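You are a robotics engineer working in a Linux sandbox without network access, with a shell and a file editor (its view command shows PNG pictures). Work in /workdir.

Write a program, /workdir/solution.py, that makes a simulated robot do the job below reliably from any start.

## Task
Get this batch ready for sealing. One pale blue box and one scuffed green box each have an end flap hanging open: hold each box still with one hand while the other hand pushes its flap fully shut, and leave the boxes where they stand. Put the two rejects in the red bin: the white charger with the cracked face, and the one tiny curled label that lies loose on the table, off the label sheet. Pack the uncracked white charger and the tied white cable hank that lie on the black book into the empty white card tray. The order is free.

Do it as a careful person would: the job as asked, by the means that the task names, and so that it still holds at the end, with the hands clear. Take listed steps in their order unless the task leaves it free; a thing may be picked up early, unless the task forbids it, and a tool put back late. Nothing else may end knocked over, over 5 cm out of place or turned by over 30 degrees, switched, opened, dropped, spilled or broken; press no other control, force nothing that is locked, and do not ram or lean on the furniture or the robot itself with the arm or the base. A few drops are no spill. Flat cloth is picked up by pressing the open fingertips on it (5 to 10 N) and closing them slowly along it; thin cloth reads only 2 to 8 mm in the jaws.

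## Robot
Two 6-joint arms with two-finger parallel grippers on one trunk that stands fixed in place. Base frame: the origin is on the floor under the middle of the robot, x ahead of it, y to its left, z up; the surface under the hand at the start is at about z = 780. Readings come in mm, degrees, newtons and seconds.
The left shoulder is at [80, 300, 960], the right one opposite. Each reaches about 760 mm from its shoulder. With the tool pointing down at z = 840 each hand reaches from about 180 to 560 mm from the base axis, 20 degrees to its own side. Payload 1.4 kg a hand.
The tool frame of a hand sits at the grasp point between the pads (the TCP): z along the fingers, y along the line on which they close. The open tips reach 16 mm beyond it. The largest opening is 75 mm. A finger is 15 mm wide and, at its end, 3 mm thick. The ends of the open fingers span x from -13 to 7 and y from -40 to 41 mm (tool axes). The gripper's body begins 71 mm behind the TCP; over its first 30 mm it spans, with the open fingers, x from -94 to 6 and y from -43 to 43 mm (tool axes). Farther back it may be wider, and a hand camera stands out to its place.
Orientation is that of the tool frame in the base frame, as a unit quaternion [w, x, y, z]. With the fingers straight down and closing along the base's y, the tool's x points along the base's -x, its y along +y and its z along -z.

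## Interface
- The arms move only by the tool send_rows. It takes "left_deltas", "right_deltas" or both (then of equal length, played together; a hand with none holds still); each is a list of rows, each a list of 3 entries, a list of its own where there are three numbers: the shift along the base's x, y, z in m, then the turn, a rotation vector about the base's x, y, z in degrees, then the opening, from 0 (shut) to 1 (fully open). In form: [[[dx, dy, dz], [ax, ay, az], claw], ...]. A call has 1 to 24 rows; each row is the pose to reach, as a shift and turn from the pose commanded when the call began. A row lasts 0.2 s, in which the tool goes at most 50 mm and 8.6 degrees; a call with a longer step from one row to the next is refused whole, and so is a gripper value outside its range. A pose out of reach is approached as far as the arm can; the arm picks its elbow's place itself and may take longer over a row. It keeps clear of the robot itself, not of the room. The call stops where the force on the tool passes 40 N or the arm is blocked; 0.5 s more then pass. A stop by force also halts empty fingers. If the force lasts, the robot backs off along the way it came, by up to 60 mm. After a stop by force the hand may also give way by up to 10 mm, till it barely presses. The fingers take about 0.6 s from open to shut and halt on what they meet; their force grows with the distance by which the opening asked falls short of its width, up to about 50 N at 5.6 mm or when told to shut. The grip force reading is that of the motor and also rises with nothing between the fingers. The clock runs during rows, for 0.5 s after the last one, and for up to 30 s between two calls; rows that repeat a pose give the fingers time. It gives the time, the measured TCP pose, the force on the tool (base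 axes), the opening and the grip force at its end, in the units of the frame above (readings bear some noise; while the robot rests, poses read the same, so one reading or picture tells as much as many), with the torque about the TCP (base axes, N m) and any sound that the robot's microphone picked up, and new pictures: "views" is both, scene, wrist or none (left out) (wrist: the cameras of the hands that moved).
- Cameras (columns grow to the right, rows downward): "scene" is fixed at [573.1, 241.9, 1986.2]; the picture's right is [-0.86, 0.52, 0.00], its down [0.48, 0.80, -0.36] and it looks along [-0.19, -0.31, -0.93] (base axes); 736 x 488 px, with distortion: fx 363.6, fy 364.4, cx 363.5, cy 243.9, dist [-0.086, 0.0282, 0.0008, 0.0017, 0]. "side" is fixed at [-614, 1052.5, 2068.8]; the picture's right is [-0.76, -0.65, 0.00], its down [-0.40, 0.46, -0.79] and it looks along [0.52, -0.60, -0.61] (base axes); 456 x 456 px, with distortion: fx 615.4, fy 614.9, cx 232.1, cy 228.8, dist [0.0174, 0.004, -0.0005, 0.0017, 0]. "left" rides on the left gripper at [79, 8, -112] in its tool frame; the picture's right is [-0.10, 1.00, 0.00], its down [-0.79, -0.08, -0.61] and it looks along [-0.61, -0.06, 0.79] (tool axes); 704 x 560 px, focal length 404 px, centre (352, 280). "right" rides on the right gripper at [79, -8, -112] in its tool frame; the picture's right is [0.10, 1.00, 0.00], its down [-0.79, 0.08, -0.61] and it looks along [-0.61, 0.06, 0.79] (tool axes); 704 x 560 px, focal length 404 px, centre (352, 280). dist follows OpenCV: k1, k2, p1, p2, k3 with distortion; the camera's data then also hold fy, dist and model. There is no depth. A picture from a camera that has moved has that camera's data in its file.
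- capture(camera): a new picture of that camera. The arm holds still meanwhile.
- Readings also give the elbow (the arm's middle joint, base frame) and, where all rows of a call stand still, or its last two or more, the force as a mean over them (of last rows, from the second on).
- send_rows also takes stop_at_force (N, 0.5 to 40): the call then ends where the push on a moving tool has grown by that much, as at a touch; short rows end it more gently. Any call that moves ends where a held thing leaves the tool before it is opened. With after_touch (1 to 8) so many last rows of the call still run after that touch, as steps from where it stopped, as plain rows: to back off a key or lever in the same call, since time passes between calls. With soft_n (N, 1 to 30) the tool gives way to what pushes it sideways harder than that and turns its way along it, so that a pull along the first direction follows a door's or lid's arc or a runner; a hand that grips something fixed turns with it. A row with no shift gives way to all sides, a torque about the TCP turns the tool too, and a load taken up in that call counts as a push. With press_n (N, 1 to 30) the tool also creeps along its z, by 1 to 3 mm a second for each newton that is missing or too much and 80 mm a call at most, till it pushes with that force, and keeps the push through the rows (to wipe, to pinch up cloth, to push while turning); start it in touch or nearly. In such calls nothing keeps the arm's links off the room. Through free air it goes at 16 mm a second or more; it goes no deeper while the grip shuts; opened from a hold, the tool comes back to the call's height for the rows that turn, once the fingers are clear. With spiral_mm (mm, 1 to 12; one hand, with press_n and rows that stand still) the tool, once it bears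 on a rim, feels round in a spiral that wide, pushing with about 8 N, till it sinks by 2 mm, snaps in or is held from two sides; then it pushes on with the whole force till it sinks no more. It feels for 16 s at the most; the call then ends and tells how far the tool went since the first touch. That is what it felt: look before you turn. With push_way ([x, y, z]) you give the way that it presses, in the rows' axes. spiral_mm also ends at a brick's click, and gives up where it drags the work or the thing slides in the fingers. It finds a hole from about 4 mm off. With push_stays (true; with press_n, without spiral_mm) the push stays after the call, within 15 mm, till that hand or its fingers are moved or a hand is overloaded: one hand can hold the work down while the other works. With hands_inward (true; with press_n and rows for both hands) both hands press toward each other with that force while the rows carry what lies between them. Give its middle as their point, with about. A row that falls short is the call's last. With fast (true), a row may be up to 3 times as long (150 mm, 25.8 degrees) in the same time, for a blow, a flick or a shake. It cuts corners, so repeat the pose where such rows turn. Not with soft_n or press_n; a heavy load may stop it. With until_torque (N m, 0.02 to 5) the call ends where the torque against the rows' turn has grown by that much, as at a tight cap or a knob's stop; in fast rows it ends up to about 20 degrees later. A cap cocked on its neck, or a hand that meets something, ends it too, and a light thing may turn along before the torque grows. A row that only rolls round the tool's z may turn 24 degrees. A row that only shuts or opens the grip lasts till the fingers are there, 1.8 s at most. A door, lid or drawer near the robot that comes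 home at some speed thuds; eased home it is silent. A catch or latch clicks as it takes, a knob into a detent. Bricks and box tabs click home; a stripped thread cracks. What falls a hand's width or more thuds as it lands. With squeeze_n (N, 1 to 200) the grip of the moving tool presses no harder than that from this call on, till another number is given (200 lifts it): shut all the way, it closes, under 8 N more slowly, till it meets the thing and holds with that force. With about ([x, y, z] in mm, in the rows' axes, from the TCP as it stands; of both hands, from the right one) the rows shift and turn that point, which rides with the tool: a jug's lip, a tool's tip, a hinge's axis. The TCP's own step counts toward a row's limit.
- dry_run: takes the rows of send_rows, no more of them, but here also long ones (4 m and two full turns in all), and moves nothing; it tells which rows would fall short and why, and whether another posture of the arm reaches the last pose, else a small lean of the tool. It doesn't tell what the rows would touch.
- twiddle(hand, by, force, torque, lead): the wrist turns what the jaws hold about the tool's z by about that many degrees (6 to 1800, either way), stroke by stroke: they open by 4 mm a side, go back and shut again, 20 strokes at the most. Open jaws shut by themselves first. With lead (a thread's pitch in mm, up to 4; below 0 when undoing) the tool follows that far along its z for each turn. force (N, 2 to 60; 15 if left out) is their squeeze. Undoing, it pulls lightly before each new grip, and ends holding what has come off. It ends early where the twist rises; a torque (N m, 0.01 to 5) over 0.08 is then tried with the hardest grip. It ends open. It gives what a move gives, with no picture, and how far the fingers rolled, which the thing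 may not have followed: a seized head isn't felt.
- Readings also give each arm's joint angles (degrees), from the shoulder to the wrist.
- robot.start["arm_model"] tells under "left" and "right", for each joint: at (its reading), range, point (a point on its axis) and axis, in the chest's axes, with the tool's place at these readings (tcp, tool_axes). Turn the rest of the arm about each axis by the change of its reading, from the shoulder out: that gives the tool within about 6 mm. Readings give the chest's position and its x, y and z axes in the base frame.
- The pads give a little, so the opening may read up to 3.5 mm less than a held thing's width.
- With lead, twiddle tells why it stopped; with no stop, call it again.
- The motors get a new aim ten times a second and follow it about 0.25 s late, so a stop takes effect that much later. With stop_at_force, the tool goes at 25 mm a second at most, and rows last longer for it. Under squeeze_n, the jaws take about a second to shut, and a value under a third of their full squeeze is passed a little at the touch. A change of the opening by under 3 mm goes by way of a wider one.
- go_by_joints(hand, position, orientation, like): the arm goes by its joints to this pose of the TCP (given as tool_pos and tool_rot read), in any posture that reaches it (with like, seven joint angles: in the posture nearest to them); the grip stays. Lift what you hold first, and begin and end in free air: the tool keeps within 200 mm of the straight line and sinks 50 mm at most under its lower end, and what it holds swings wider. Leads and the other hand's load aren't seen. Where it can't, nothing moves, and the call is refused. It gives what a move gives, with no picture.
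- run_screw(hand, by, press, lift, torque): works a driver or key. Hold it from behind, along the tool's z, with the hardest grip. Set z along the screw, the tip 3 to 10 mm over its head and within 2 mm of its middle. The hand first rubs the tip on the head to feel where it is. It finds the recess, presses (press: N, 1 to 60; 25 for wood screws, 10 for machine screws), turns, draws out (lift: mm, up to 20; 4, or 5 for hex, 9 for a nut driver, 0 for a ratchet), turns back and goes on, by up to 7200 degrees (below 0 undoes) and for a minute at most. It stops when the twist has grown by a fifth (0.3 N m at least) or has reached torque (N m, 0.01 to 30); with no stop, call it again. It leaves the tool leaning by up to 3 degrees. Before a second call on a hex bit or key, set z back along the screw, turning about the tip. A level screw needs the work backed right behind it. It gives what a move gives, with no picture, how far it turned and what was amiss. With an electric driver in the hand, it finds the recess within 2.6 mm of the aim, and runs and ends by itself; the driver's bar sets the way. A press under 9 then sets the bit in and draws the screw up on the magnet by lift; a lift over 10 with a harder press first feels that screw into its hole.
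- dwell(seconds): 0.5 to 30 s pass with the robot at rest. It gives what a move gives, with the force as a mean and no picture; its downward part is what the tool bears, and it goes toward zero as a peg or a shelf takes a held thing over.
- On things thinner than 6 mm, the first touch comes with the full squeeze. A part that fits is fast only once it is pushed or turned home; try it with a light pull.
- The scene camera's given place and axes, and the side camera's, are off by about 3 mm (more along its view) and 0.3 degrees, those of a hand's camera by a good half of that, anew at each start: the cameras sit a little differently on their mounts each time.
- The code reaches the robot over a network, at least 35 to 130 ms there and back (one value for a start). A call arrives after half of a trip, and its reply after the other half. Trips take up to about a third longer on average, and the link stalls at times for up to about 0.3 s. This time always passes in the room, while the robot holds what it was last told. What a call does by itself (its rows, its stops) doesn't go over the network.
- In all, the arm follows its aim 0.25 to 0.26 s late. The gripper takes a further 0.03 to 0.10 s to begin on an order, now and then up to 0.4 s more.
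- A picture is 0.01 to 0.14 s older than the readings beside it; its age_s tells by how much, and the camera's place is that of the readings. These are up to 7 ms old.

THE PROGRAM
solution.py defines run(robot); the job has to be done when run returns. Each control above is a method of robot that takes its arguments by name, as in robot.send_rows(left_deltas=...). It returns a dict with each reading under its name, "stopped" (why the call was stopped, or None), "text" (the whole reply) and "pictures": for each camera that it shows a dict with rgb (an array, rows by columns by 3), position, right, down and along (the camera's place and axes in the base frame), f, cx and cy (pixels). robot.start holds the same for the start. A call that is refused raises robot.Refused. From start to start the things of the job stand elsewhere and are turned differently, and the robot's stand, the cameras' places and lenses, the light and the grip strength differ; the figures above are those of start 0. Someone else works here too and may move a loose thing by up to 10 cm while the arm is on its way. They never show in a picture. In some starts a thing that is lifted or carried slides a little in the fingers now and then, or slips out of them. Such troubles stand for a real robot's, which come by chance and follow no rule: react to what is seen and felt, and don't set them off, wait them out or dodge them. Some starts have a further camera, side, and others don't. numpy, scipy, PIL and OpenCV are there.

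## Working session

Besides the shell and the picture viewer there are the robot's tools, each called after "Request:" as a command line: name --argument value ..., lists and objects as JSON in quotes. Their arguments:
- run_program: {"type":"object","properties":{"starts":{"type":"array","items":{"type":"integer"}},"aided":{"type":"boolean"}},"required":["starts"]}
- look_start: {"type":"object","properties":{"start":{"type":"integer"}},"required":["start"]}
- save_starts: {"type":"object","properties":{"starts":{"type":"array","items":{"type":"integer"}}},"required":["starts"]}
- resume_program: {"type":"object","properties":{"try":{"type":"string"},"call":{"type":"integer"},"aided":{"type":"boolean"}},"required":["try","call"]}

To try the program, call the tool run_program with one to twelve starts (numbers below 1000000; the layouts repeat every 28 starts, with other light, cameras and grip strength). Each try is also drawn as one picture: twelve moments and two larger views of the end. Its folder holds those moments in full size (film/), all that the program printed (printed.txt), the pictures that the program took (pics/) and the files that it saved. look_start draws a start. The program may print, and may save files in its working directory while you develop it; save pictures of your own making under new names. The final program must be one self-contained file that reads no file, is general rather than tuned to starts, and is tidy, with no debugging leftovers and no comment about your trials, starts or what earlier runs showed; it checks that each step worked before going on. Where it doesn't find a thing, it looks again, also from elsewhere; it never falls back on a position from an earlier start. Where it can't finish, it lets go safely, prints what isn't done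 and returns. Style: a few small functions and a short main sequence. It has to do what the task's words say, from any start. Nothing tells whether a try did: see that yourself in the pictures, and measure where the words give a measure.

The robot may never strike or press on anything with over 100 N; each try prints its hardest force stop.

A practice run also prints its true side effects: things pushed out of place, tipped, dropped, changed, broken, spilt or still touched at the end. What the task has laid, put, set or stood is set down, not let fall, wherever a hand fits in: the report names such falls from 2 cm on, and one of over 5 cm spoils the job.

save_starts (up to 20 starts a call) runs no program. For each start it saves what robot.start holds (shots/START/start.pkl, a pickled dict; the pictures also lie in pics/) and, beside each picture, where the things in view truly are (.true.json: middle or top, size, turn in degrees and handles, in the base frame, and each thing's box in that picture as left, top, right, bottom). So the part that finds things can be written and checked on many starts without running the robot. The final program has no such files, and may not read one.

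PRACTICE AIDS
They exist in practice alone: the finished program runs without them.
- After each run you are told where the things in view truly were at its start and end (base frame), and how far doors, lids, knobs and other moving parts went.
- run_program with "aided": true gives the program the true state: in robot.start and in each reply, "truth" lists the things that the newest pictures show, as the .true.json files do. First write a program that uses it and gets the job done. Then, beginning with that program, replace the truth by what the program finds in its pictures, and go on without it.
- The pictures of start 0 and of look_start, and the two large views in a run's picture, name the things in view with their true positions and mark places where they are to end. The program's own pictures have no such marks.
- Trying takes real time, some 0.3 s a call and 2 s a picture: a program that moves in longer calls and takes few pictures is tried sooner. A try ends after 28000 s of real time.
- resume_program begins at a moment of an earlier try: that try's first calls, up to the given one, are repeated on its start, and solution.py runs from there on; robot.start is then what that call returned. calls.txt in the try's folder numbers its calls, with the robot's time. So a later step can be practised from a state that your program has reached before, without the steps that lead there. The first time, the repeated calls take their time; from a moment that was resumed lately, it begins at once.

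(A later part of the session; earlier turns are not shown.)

Request:
resume_program --try "038_start48" --call 57 --aided true

```text
start 48: the program ran to its end; ended at 169 s after 7 calls; force stops 0; side effects: none; picture: runs/039_start48/film.png
truly, at the start (base frame, mm): unsealed speaker box middle [470.0, -110.0, 811.0], turned -90.0 degrees; flap of the unsealed speaker box middle [379.0, -110.0, 801.0], turned to 51.4 degrees (shut 0.0, open 70.0); scuffed charger box middle [320.0, 60.0, 799.0], turned 0.0 degrees; flap of the scuffed charger box middle [320.0, -28.0, 802.0], turned to 47.6 degrees (shut 0.0, open 70.0); cracked wall charger middle [521.0, -279.0, 793.0], turned 127.0 degrees; reject bin top [374.0, -507.0, 784.0], turned -21.0 degrees; curled stray label middle [380.0, -250.0, 780.0], turned -90.0 degrees; wall charger middle [406.0, 444.0, 806.0], turned -2.0 degrees; card tray inside top [456.0, 36.0, 782.0], turned -94.0 degrees; tied cable hank middle [433.0, 308.0, 801.0], turned -81.0 degrees; curled stray label end middle [374.0, -250.0, 784.0], turned to -64.0 degrees (shut 0.0, open 90.0); tally book middle [450.0, 370.0, 786.0], turned 0.0 degrees; rear flap of the scuffed charger box middle [320.0, 134.0, 796.0], turned to 0.0 degrees (shut 0.0, open 70.0); reject bin middle [374.0, -507.0, 842.0], turned -21.0 degrees; seal end of the sealed speaker box marked f middle [611.0, -332.0, 903.0], turned to 90.0 degrees (shut 0.0, open 90.0); pocket speaker middle [476.0, -110.0, 805.0], turned -90.0 degrees
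truly, at the end (base frame, mm): unsealed speaker box middle [470.0, -110.0, 811.0], turned -90.0 degrees; flap of the unsealed speaker box middle [379.0, -110.0, 801.0], turned to 51.4 degrees (shut 0.0, open 70.0); scuffed charger box middle [320.0, 60.0, 799.0], turned 0.0 degrees; flap of the scuffed charger box middle [320.0, -28.0, 802.0], turned to 47.6 degrees (shut 0.0, open 70.0); cracked wall charger middle [521.0, -279.0, 793.0], turned 127.0 degrees; reject bin top [374.0, -508.0, 784.0], turned -21.0 degrees; curled stray label middle [360.0, -567.0, 784.0], turned -111.0 degrees; wall charger middle [406.0, 444.0, 806.0], turned -2.0 degrees; card tray inside top [456.0, 36.0, 782.0], turned -94.0 degrees; tied cable hank middle [433.0, 308.0, 801.0], turned -81.0 degrees; reject bin middle [374.0, -508.0, 842.0], turned -21.0 degrees; seal end of the sealed speaker box marked f middle [611.0, -332.0, 903.0], turned to 90.0 degrees (shut 0.0, open 90.0); sealed speaker box marked e middle [673.0, -410.0, 811.0], turned -84.0 degrees; loosely sealed speaker box middle [672.0, -416.0, 872.0], turned -85.0 degrees; sealed speaker box marked d middle [674.0, -322.0, 811.0], turned -83.0 degrees; sealed speaker box marked f middle [673.0, -326.0, 872.0], turned -86.0 degrees
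truly, parts that move: flap of the unsealed speaker box turns from 0 (shut) to 70 (open) degrees: 51.4 at the start, 51.4 to 51.4 on the way, 51.4 at the end; flap of the scuffed charger box turns from 0 (shut) to 70 (open) degrees: 47.6 at the start, 47.6 to 47.6 on the way, 47.6 at the end; curled stray label end turns from 0 (shut) to 90 (open) degrees: -64 at the start, -92.2 to -64 on the way, -92.2 at the end; rear flap of the scuffed charger box turns from 0 (shut) to 70 (open) degrees: 0 at the start, 0 to 0 on the way, 0 at the end; seal end of the sealed speaker box marked f turns from 0 (shut) to 90 (open) degrees: 90 at the start, 90 to 90 on the way, 90 at the end; flap of the sealed charger box marked c turns from 0 (shut) to 70 (open) degrees: 0 at the start, 0 to 0 on the way, 0 at the end; seal end of the loosely sealed speaker box turns from 0 (shut) to 90 (open) degrees: 22 at the start, 22 to 22 on the way, 22 at the end; end of the label in the first column of the first  turns from 0 (shut) to 90 (open) degrees: -0 at the start, -0 to -0 on the way, -0 at the end
start [ 348.3 -563.3  802.9] F [-1.5, 2.4, 2.7] w 0.0 [360.0, -565.0, 786.0] -111.0 12 None None
pressed [ 350.  -565.2  802.2] F [-0.6, 3.6, 10.0] w 0.0 [362.0, -567.0, 786.0] -110.0 18 None None
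opened [ 352.8 -566.   799.2] F [-1.0, 2.6, 7.4] w 18.9 [360.0, -567.0, 784.0] -111.0 0 [356.0, -565.0, 788.0] -92.2
up [ 343.1 -560.4  817.6] F [0.7, 0.2, -2.4] w 18.9 [360.0, -567.0, 784.0] -111.0 0 None None
```

```bash
cd /workdir; wc src/*.py; cat src/g_job.py; cat dev/b.py; cat dev/ex.py
```

```text
  298  1763 12565 src/a_geo.py
  217  1413 10949 src/b_vis.py
  231  1404 11592 src/c_est.py
  314  2172 15934 src/d_plan.py
  169   855  7581 src/e_arm.py
  192  1073  8727 src/f_find.py
  236  1107  9321 src/g_job.py
 1657  9787 76669 total
# ---------------------------------------------------------------- the jobs

def follow(plan, before, after):
    """A plan carried along with its thing from one place to another."""
    spin = rot('z', after[2] - before[2])
    return plan._replace(poses=[(spin @ (position - (*before[:2], 0)) + (*after[:2], 0), spin @ axes)
                                for position, axes in plan.poses])


def approach(arm, name, planner):
    """Goes over a thing and looks, anew if it has moved; gives a plan that fits its place."""
    places = arm.world.places
    for _ in range(4):
        before, plan = places[name], planner()
        arm.travel(plan.poses[0], plan.width)
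        if not sight(arm, name):
            search(arm, name)
        elif apart(before, places[name]) < 9:
            return follow(plan, before, places[name])
    raise Trouble('the %s does not show at one place' % name)


def close_in(arm, name, plan):
    """Comes down to just over a thing and aims once more."""
    before = arm.world.places[name]
    arm.way_down = plan.poses[:2]
    arm.move(plan.poses[:2], 10)
    arm.settle(plan.poses[1], 4)
    if not sight(arm, name, close=True) or apart(before, arm.world.places[name]) > 9:
        raise Trouble('the %s is no longer where it was' % name)
    return follow(plan, before, arm.world.places[name])


def lower(arm, plan):
    """Comes down the last part of a plan till the hand is held up; gives the height still to go."""
    arm.way_down = plan.poses
    for pose in plan.poses[2:]:
        if arm.creep(pose, -UP, 28, stop_at_force=22) > 6:
            break
    return arm.pose[0][2] - plan.poses[-1][0][2]


def taken(arm, name, plan):
    """The thing as it sits in the shut jaws, squared and centred by them."""
    position, axes = arm.pose
    origin, own = (arm.world.point(name) - position) @ axes, axes.T @ rot('z', arm.world.places[name][2])
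    across_jaws = own[:, abs(own[1]).argmax()]
    square = turn(np.degrees(np.cross(across_jaws, (0, np.sign(across_jaws[1]), 0))))
    middle = own[:, 2] * size(name)[2] / 2
    return Load(name, (origin + middle) * (1, 0, 1) - square @ middle, square @ own, plan)


def pick_up(arm, name, container):
    world = arm.world
    plan = approach(arm, name, lambda: plan_grasp(arm, name, tilt_for(world, arm.hand, container)))
    plan = close_in(arm, name, plan)
    if lower(arm, plan) > 6:
        raise Trouble('the fingers met something over the %s' % name)
    arm.grip(0, 2 if 'label' in name else 200)
    if not -13 < arm.width - GRIP_WIDTH[name] < 9:
        arm.grip(plan.width)
        world.lose(name, world.places[name])
        raise Trouble('the jaws did not close on the %s' % name)
    arm.load = taken(arm, name, plan)
    place = world.places.pop(name)
    arm.leave()
    if find(world, arm.look(), name, around(place, 30)):
        arm.load = None
        raise Trouble('the %s stayed behind' % name)


def let_go(arm, width):
    (position, axes), load = arm.pose, arm.load
    arm.load = None
    arm.grip(width)
    arm.world.put(load.name, (*(position + axes @ load.origin)[:2], azimuth(axes @ load.axes[:, 0])))
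    arm.leave()


def set_down(arm, container):
    plan = approach(arm, container, lambda: plan_set_down(arm, container))
    plan = close_in(arm, container, plan)
    if lower(arm, plan) > 13:
        search(arm, container)
        raise Trouble('the hand met something over the %s' % container)
    let_go(arm, plan.width)


def check_inside(arm, name, container):
    """Looks for a thing in its container, from where the hand is and then from a better place."""
    world = arm.world
    if not lies_there(world, arm.look(), name, container):
        arm.travel(plan_view(arm, world.point(name)), 75)
        if not lies_there(world, arm.look(), name, container):
            world.lose(name, world.places[name])
            raise Trouble('the %s does not show in the %s' % (name, container))


def put_back(arm):
    """Sets what a hand still holds down where it was taken."""
    plan = arm.load.plan
    arm.travel(plan.poses[0])
    arm.move(plan.poses[:2], 10)
    lower(arm, plan)
    let_go(arm, plan.width)


def carry(arm, thing, container):
    world = arm.world
    if container not in world.places:
        search(arm, container)
    known = [arm.load.name] if arm.load else [form for form in FORMS[thing] if form in world.places]
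    name = known[0] if known else search(arm, *FORMS[thing])
    if not world.holds(container, name):
        if not arm.load:
            pick_up(arm, name, container)
        set_down(arm, container)
    check_inside(arm, name, container)


def room_for(arm, plan):
    return swept(arm, plan.poses[:2] + plan.poses[2::4], plan.width)


def roles(arms, name):
    """The arm that pushes a flap, and the room that it leaves to the one that holds the box."""
    options = []
    for pusher, hold_first in itertools.product(arms, (False, True)):
        holder = pusher.other
        with suppress(Trouble):
            spared = room_for(holder, plan_hold(holder, name)) if hold_first else None
            push = plan_push(pusher, name, spared)
            hold = plan_hold(holder, name, room_for(pusher, push))
            options.append((push.cost + hold.cost, pusher, room_for(holder, hold)))
    if not options:
        raise Trouble('the two hands do not fit at the %s' % name)
    return min(options, key=lambda option: option[0])[1:]


def hold_down(arm, name, other):
    """Presses on a box's top and keeps the push."""
    _, (position, axes), beyond = close_in(arm, name, approach(arm, name, lambda: plan_hold(arm, name, other))).poses
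    touch = position - HOVER * UP, axes
    arm.press(touch, beyond)
    if abs(arm.pose[0][2] - touch[0][2]) > 8 or arm.reply[arm.hand + '_ft_force'][2] < 5 or not arm.preload:
        raise Trouble('the %s hand does not bear on the %s' % (arm.hand, name))


def push_home(arm, name, plan):
    """Pushes a flap along its arc till the box holds the fingers up, and draws back."""
    inward = rot('z', arm.world.places[name][2])[:, 1]
    for part in np.array_split(range(2, len(plan.poses)), 5):
        if not arm.other.preload:
            raise Trouble('the %s is no longer held' % name)
        arm.move([plan.poses[i] for i in part], 5)
    position, axes = plan.poses[-1]
    short = arm.creep((position + 6 * inward, axes), inward, 25)
    arm.settle((position - 15 * inward + 5 * UP, axes), 9)
    arm.leave()
    if short > 10:
        raise Trouble('the flap of the %s did not go home' % name)


def shut_flap(arms, name):
    world = arms[0].world
    if name not in world.places:
        search(arms[0], name)
    park(*arms)
    pusher, spared = roles(arms, name)
    holder = pusher.other
    plan = approach(pusher, name, lambda: plan_push(pusher, name, spared))
    before = world.places[name]
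    hold_down(holder, name, room_for(pusher, plan))
    if apart(before, world.places[name]) > 9:
        raise Trouble('the %s has moved' % name)
    push_home(pusher, name, close_in(pusher, name, follow(plan, before, world.places[name])))
    world.flaps[name] = 0
    world.forget(world.slot[name], .95)
    shut = shows_shut(world, pusher.look(), name)
    holder.leave()
    if not shut:
        world.flaps[name] = HANGING
        raise Trouble('the flap of the %s does not show shut' % name)


def attempt(arms, job, *arguments):
    """Tries a job a few times, and ends with empty hands; tells what went wrong, if it failed."""
    for _ in range(4):
        try:
            return job(*arguments)
        except (Trouble, arms[0].robot.Refused) as trouble:
            reason = trouble
        for arm in sorted(arms, key=lambda arm: arm.preload is not None):
            with suppress(Trouble):
                arm.leave()
        if isinstance(reason, Missing):
            break
    for arm in arms:
        if arm.load:
            with suppress(Trouble):
                put_back(arm)
    return reason


def get_to_know(robot, left, right):
    """Clears the view, finds the things and learns the arms' errors."""
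    world = left.world
    for arm in (left, right):
        arm.rise(95)
    park(left, right)
    picture = overview(robot, world)
    first = survey(left)
    for name in ('charger', 'hank') * ('book' in world.places):
        find(world, first, name, around(world.places['book'], 130))
    find(world, picture, 'cracked charger', TABLE_AREA)
    park(left)
    survey(right)


def run(robot):
    world = World()
    arms = left, right = Arm(robot, world, 'left'), Arm(robot, world, 'right')
    left.other, right.other = right, left
    get_to_know(robot, left, right)
    jobs = {'bin the label': (carry, right, 'label', 'bin'),
            'bin the cracked charger': (carry, right, 'cracked charger', 'bin'),
            'pack the charger': (carry, left, 'charger', 'tray'),
            'pack the hank': (carry, left, 'hank', 'tray'),
            'shut the blue box': (shut_flap, arms, 'blue box'),
            'shut the green box': (shut_flap, arms, 'green box')}
    undone = dict.fromkeys(jobs, 'not begun')
    for _ in range(2):
        undone = {task: reason for task in undone if (reason := attempt(arms, *jobs[task]))}
    park(left, right)
    for task, reason in undone.items():
        print('Not done: %s, since %s.' % (task, reason))
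def lab(arm,tag):
    o=arm.robot.r.send_rows(**{arm.hand+'_deltas':[[[0,0,0],[0,0,0],arm.opening/75]]},views='wrist'); G.n+=1; arm.note(o)
    t={x['name'][-3:]:x for x in o.get('truth',[]) if 'stray' in x['name']}
    a,b=t.get('bel',{}),t.get('end',{})
    print(tag,arm.pose[0],'F',o['right_ft_force'],'w',arm.width,a.get('centre'),a.get('yaw'),a.get('tilt'),b.get('centre'),b.get('now'),flush=True)
def body(robot,left,right,world):
    a=right; a.opening=0
    lab(a,'start'); p,R=a.pose
    a.send([(p-DEEP*UP,R)],4.5); lab(a,'pressed')
    a.opening=19; a.send([a.pose],squeeze_n=200); lab(a,'opened')
    a.send([(a.pose[0]+(DEEP+25)*UP,R)],6); lab(a,'up')
DEEP=16
"""python3 ex.py RUN LOOKN body.py : solution.py = sol + wrap + restored state + body(robot, left, right, world)"""
import sys,pickle,base64
from sol import *
run,n,body=sys.argv[1],int(sys.argv[2]),sys.argv[3]
L=pickle.load(open('/workdir/runs/%s/looks.pkl'%run,'rb'))
l=[x for x in L if x['n']<=n][-1]
arms={x['cam']:{k:x['arm'][k] for k in('zero','eye')} for x in L if x['arm']}
w={k:v for k,v in l['world'].items() if k in('state','cov','places','bases','flaps')}
blob=base64.b64encode(pickle.dumps((w,arms))).decode()
src=open('sol.py').read()+open('wrap.py').read()+'''
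import base64
def T(arm,tag='',pic=True):
    r=arm.reply; t=[(x['name'][-5:],x['centre'],x.get('yaw',x.get('turn')),x.get('tilt'),x.get('now')) for x in r.get('truth',[]) if WATCH in x['name']]
    if pic:
        o=arm.robot.r.send_rows(**{arm.hand+'_deltas':[[[0,0,0],[0,0,0],arm.opening/75]]},views='wrist'); G.n+=1
        t=[(x['name'][-5:],x['centre'],x.get('tilt'),x.get('now')) for x in o.get('truth',[]) if WATCH in x['name']]
        im=(255*(o['pictures'][arm.hand]['rgb'][...,::-1]/255)**.65).astype(np.uint8)
        im=cv2.resize(im[232-ZOOM-10:232+ZOOM-10,352-ZOOM:352+ZOOM],(200,200),interpolation=cv2.INTER_CUBIC); cv2.putText(im,tag,(5,20),0,.6,(0,255,255),2); IMS.append(im)
    print(tag,arm.pose[0],'w',arm.width,'g',r[arm.hand+'_grasp_force'],r['stopped'] or '',t)
IMS=[]; WATCH='stray'; ZOOM=60
def run(robot):
    robot=Proxy(robot); w,eyes=pickle.loads(base64.b64decode(%r)); world=World(); world.__dict__.update(w); arms=[]
    start=robot.start if 'left_tool_pos' in robot.start else robot.r.dwell(seconds=.5)
    for h in('left','right'):
        a=Arm.__new__(Arm); a.robot,a.world,a.hand=robot,world,h; a.load=None; a.way_down,a.preload,a.berth=[],None,2; a.note(start); a.opening=a.width
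        a.eye,a.zero=eyes[h]['eye'],eyes[h]['zero']; a.seen_from=a.reading; arms.append(a)
    arms[0].other,arms[1].other=arms[::-1]
    try: body(robot,*arms,world)
    except Exception: print(traceback.format_exc()[-900:])
    if IMS:
        ims=IMS+[0*IMS[0]]*(-len(IMS)%%8); cv2.imwrite('x.png',np.vstack([np.hstack(ims[i:i+8]) for i in range(0,len(ims),8)]))
    for l in G.looks:
        if l['arm'] and l['arm']['load']: l['arm']['load'] = tuple(l['arm']['load'])[:3] + (None,)
    pickle.dump(G.looks, open('looks.pkl', 'wb'))
'''%blob+open(body).read()
open('/workdir/solution.py','w').write(src)
```

```bash
cd /workdir; cat src/e_arm.py; cat dev/mk.sh; cat dev/wrap.py
```

```text
# ---------------------------------------------------------------- moving

class Arm:
    """One arm with its camera. It is given true poses and sends the rows that lead there."""

    def __init__(self, robot, world, hand):
        self.robot, self.world, self.hand = robot, world, hand
        self.other, self.load, self.opening, self.zero = None, None, 75, np.zeros(3)
        self.way_down, self.preload, self.berth = [], None, 2
        self.note(robot.start)
        picture, (position, axes) = Picture(robot.start['pictures'][hand]), self.reading
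        self.eye = (picture.position - position) @ axes, axes.T @ picture.axes
        self.seen_from = self.reading

    def note(self, reply):
        w, x, y, z = reply[self.hand + '_tool_rot']
        self.reading = np.array(reply[self.hand + '_tool_pos']), Rotation.from_quat([x, y, z, w]).as_matrix()
        self.width, self.reply = reply[self.hand + '_width'], reply

    @property
    def pose(self):
        return self.world.true_pose(self.hand, self.reading)

    def coords(self, pose):
        return arm_coords(self.hand, *self.world.reading(self.hand, pose))

    def posed(self, coords):
        return self.world.true_pose(self.hand, arm_pose(self.hand, coords))

    def send(self, poses, step=45, **options):
        """Goes through poses in rows no longer than step; tells why it was stopped, if it was.

        A stop ends the pressing of both arms.
        """
        path = [self.reading]
        for pose in poses:
            (position, axes), goal = path[-1], self.world.reading(self.hand, pose)
            shift, spin = goal[0] - position, turn_between(axes, goal[1])
            count = int(max(norm(shift) / step, norm(spin) / 8)) + 1
            path += [(position + shift * k / count, turn(spin * k / count) @ axes) for k in range(1, count + 1)]
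        for first in range(0, len(path) - 1, 24):
            position, axes = path[first]
            rows = [[((p - position) / 1000).tolist(), turn_between(axes, a).tolist(), self.opening / 75]
                    for p, a in path[first + 1:first + 25]]
            reply = self.robot.send_rows(**{self.hand + '_deltas': rows}, **options)
            self.note(reply)
            self.other.note(reply)
            self.check_load()
            if 'the other arm' in reply['text']:
                self.berth = self.other.berth = min(self.berth + 4, 18)
            if reply['stopped'] or 'out of reach' in reply['text']:
                self.preload = self.other.preload = None
                return reply['stopped'] or 'out of reach'
        return None

    def check_load(self):
        if self.load and (self.width < GRIP_WIDTH[self.load.name] - 13 or 'left the tool' in self.reply['text']):
            name, self.load = self.load.name, None
            self.world.lose(name, self.pose[0])
            raise Trouble('the %s slipped from the fingers' % name)

    def move(self, poses, step=45):
        """Goes through free air; tells whether the arm reached all the poses."""
        stopped = self.send(poses, step)
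        if stopped and stopped != 'out of reach':
            raise Trouble('the %s hand was stopped: %s' % (self.hand, stopped))
        return not stopped

    def settle(self, pose, tolerance):
        """Works off what friction and sag leave between the hand and a pose in free air."""
        for _ in range(6):
            miss = max(norm(self.pose[0] - pose[0]), norm(turn_between(self.pose[1], pose[1])))
            if miss < tolerance or not self.move([pose], 20):
                break
        if norm(self.pose[0] - pose[0]) > 20:
            raise Trouble('the %s hand does not get there' % self.hand)

    def creep(self, pose, way, give, **options):
        """Goes on to a pose along a way till the hand lags by give; tells how far it stays short.

        Once the hand bears on something, it only pushes straight on.
        """
        lag, limit = 0, np.inf
        for _ in range(5):
            short = way @ (pose[0] - self.pose[0])
            step = np.clip(short, 0, limit)
            position, axes = self.pose if lag > 7 else (pose[0] - short * way, pose[1])
            stopped = self.send([(position + step * way, axes)], 4.5, **options)
            miss = pose[0] - self.pose[0]
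            lag, limit = lag + step - short + way @ miss + 15 * bool(stopped), 8
            if lag > give or (way @ miss < 1.8 and (lag > 7 or norm(np.cross(way, miss)) < 1.8)):
                break
        return way @ miss

    def travel(self, goal, opening=None):
        """Goes over everything to a pose. An empty hand takes the given opening on the way."""
        self.leave()
        if opening is not None and not self.load:
            self.opening = opening
        for _ in range(3):
            if self.move(zip(*plan_route(self, goal, max(self.width, self.opening)))):
                return self.settle(goal, 6)
        if norm(self.pose[0] - goal[0]) > 20:
            raise Trouble('the %s hand does not get there' % self.hand)

    def press(self, touch, beyond):
        """Bears on what it touches in one pose by asking for one beyond it, till it leaves."""
        self.preload = touch[0] - beyond[0], touch[1] @ inverse(beyond[1])
        self.move([touch, beyond, beyond], 5)

    def leave(self):
        """Eases off and goes back up the way that the hand came down."""
        if self.preload:
            (shift, spin), self.preload = self.preload, None
            self.move([(self.pose[0] + shift, spin @ self.pose[1])], 6)
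        if self.way_down:
            top, *lower = self.way_down
            self.move([pose for pose in lower[::-1] if pose[0][2] > self.pose[0][2]] + [top], 8)
            self.way_down = []
            self.settle(top, 10)

    def grip(self, opening, squeeze=200):
        self.opening = opening
        self.send([self.pose], squeeze_n=squeeze)

    def rise(self, height):
        position, axes = self.pose
        self.move([self.posed(within_reach(self.coords((position + height * UP, axes))))], 15)

    def park(self):
        goal = self.posed((80 * SIDE[self.hand], 270, 190, 10, 0, 0))
        if norm(goal[0] - self.pose[0]) > 30:
            self.travel(goal)

    def capture(self):
        """A picture in the tool frame."""
        picture = Picture(self.robot.capture(camera=self.hand)['pictures'][self.hand])
        picture.position, picture.axes = self.eye
        picture.tones -= self.zero
        return picture

    def frame(self, picture, reading):
        """Sets a picture into the room, the hand blanked out; gives its camera's pose for any error."""
        def aim(error):
            position, axes = corrected(self.hand, reading, error)
            return position + axes @ self.eye[0], axes @ self.eye[1]

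        picture.position, picture.axes = self.eye
        for hull in hand_hulls(self.width):
            picture.blank(hull, 4)
        if self.load:
            picture.blank(corners(self.load), 14)
        self.world.arm_moved(self.hand, self.seen_from, reading)
        self.seen_from = reading
        picture.position, picture.axes = aim(self.world.state[self.world.slot[self.hand]])
        return aim

    def look(self):
        """A new picture, after learning from the landmarks in it."""
        picture = self.capture()
        self.world.observe(picture, self.hand, self.frame(picture, self.reading))
        return picture


def park(*arms):
    """Takes the arms out to their sides, whichever can go first."""
    for arm in arms * 2:
        with suppress(Trouble):
            arm.park()
cd /workdir/src; python3 -c "
import glob
open('/workdir/dev/sol.py','w').write('\n\n'.join(open(f).read().rstrip('\n')+'\n' for f in sorted(glob.glob('[a-z]_*.py'))))"
cat /workdir/dev/sol.py /workdir/dev/wrap.py > /workdir/solution.py


# ================= dev wrapper
import time, pickle, traceback
np.set_printoptions(precision=1, suppress=True, linewidth=220)
G = type('G', (), dict(n=0, clock=0, depth=0, looks=[], shots=[], rgb=None, arms={}))
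def log(*a):
    print(*a, file=open('log.txt', 'a'))
class Proxy:
    def __init__(s, r): s.r = r; s.start = r.start; s.Refused = r.Refused
    def capture(s, **k):
        G.n += 1; G.shots.append(G.n); o = s.r.capture(**k); G.rgb = o['pictures'][k['camera']]; return o
    def send_rows(s, **k):
        G.n += 1; o = s.r.send_rows(**k); G.clock = o['clock']; return o
_pinit = Picture.__init__
def pinit(s, d):
    _pinit(s, d); s.rgb = d['rgb']; s.n = G.n
Picture.__init__ = pinit
_send = Arm.send
def send(s, poses, step=45, **o):
    poses = list(poses); h = s.hand; G.arms[h] = s
    try: r = _send(s, poses, step, **o)
    except Trouble:
        log('   %3d LOST' % G.n, s.pose[0], s.width, s.reply['stopped'], s.reply['text'][-300:] if not s.reply['stopped'] else ''); raise
    extra = [l[:200] for l in s.reply['text'].split('\n') if not l.startswith(('left_', 'right_', 'chest', 'clock', 'left joints', 'right joints', 'truth'))]
    log('   %3d %5.1f' % (G.n, G.clock), h[0], len(poses), poses[-1][0], 'err', s.pose[0] - poses[-1][0], '%.1f' % norm(turn_between(s.pose[1], poses[-1][1])), 'F', np.array(s.reply[h + '_ft_force']), *(('H', s.other.pose[0], np.array(s.reply[s.other.hand + '_ft_force'])) if s.other.preload else ()), 'w', s.width, 'G' if o else '', extra or '')
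    return r
Arm.send = send
def draw(im, pic, blocks, col, k=1):
    for b in blocks:
        if (b.centre - pic.position) @ pic.axes[:, 2] < 50 + .3 * b.half.max(): continue
        m, p, o, t = edges(b, 1000)
        for a, c in zip(m - p, m + p):
            u = pic.project(np.array([a, c]) @ b.axes.T + b.centre) * k
            cv2.line(im, tuple((u[0] * 8 - 4).astype(int)), tuple((u[1] * 8 - 4).astype(int)), col, 1, cv2.LINE_AA, 3)
def overlay(w, pic, cam):
    im = (255 * (pic.rgb[..., ::-1] / 255) ** .75).astype(np.uint8).copy()
    for n in w.places: draw(im, pic, w.blocks(n), (0, 255, 255) if n in LANDMARKS else (255, 0, 255))
    a = G.arms.get(cam)
    if a and a.load:
        p, R = a.pose
        draw(im, pic, [b._replace(centre=p + R @ (a.load.origin + a.load.axes @ b.centre), axes=R @ a.load.axes @ b.axes) for b in SHAPES[a.load.name]], (0, 255, 0))
    cv2.imwrite('v%03d.jpg' % pic.n, im[:400] if cam != 'scene' else im); pic.cam = cam
_obs = World.observe
def obs(w, pic, cam, aim):
    sh = []; ff = w.fine_fit; p0, a0 = aim(w.state[w.slot[cam]])
    def spy(*a):
        o = ff(*a); sh.append((o[2], len(a[1]))); return o
    w.fine_fit = spy; ok = _obs(w, pic, cam, aim); del w.fine_fit
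    at = np.array([0, 0, 140. if cam != 'scene' else 1200])
    log('  look', pic.n, cam, ok, '%.2f/%d' % (sh[-1] if sh else (0, 0)), 'jump', pic.position + pic.axes @ at - p0 - a0 @ at, '%.1f' % norm(turn_between(a0, pic.axes)))
    overlay(w, pic, cam); a = G.arms.get(cam)
    G.looks.append(dict(n=pic.n, k=G.shots.index(pic.n), cam=cam, position=pic.position, axes=pic.axes, world=copy.deepcopy(w.__dict__), arm=a and {k: v for k, v in a.__dict__.items() if k in ('hand', 'load', 'opening', 'zero', 'reading', 'width', 'eye')}))
    return ok
World.observe = obs
_bp = best_place
def best_place(w, pic, name, area):
    t = time.process_time(); o = _bp(w, pic, name, area)
    log('  best', pic.n, name, o[0], '%.2f' % o[1], 'd', o[0] - w.places[name] if name in w.places else '', '%.1fs' % (time.process_time() - t)); return o
_find = find
def find(w, pic, *a):
    o = _find(w, pic, *a)
    if hasattr(pic, 'cam'): overlay(w, pic, pic.cam)
    return o
def traced(name):
    f = globals()[name]
    def g(*a, **k):
        t = time.process_time(); tag = [x if isinstance(x, str) else x.hand for x in a if isinstance(x, (str, Arm))]
        if name in ('survey', 'search', 'pick_up', 'set_down', 'shut_flap', 'put_back', 'hold_down', 'push_home'): log('>', name, *tag, '@%d' % G.n)
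        try: o = f(*a, **k)
        except Trouble as e:
            log('!!', name, *tag, e); raise
        if isinstance(o, Plan):
            p, R = o.poses[-1]; e = Rotation.from_matrix(R @ DOWN).as_euler('ZXY', degrees=True)
            log('  ' + name, *tag, p, 'head %.0f tilt %.0f lean %.0f w %.0f cost %.0f slack %.0f' % (e[0], -e[2], e[1], o.width, o.cost, min(slack(a[0].coords(q)) for q in o.poses)), '%.1fs' % (time.process_time() - t))
        if name in ('mount_shift', 'lies_there', 'shows_shut', 'lower', 'in_place'): log('  =' + name, o)
        return o
    globals()[name] = g
for n_ in TRACED if 'TRACED' in globals() else ('mount_shift', 'survey', 'search', 'pick_up', 'set_down', 'shut_flap', 'put_back', 'hold_down', 'push_home', 'lies_there', 'shows_shut', 'lower', 'in_place', 'plan_route', 'plan_grasp', 'plan_set_down', 'plan_push', 'plan_hold'): traced(n_)
_run = run
def run(robot):
    try: _run(Proxy(robot))
    except Exception:
        log(traceback.format_exc()); print(traceback.format_exc()[-600:])
    log('END calls', G.n, 'clock', G.clock, 'cpu %.0f' % time.process_time())
    for l in G.looks:
        if l['arm'] and l['arm']['load']: l['arm']['load'] = tuple(l['arm']['load'])[:3] + (None,)
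    pickle.dump(G.looks, open('looks.pkl', 'wb'))
ONLY = None
_attempt = attempt
def attempt(arms, job, *a):
    if ONLY and not any(x in ONLY for x in a if isinstance(x, str)): return None
    return _attempt(arms, job, *a)
```

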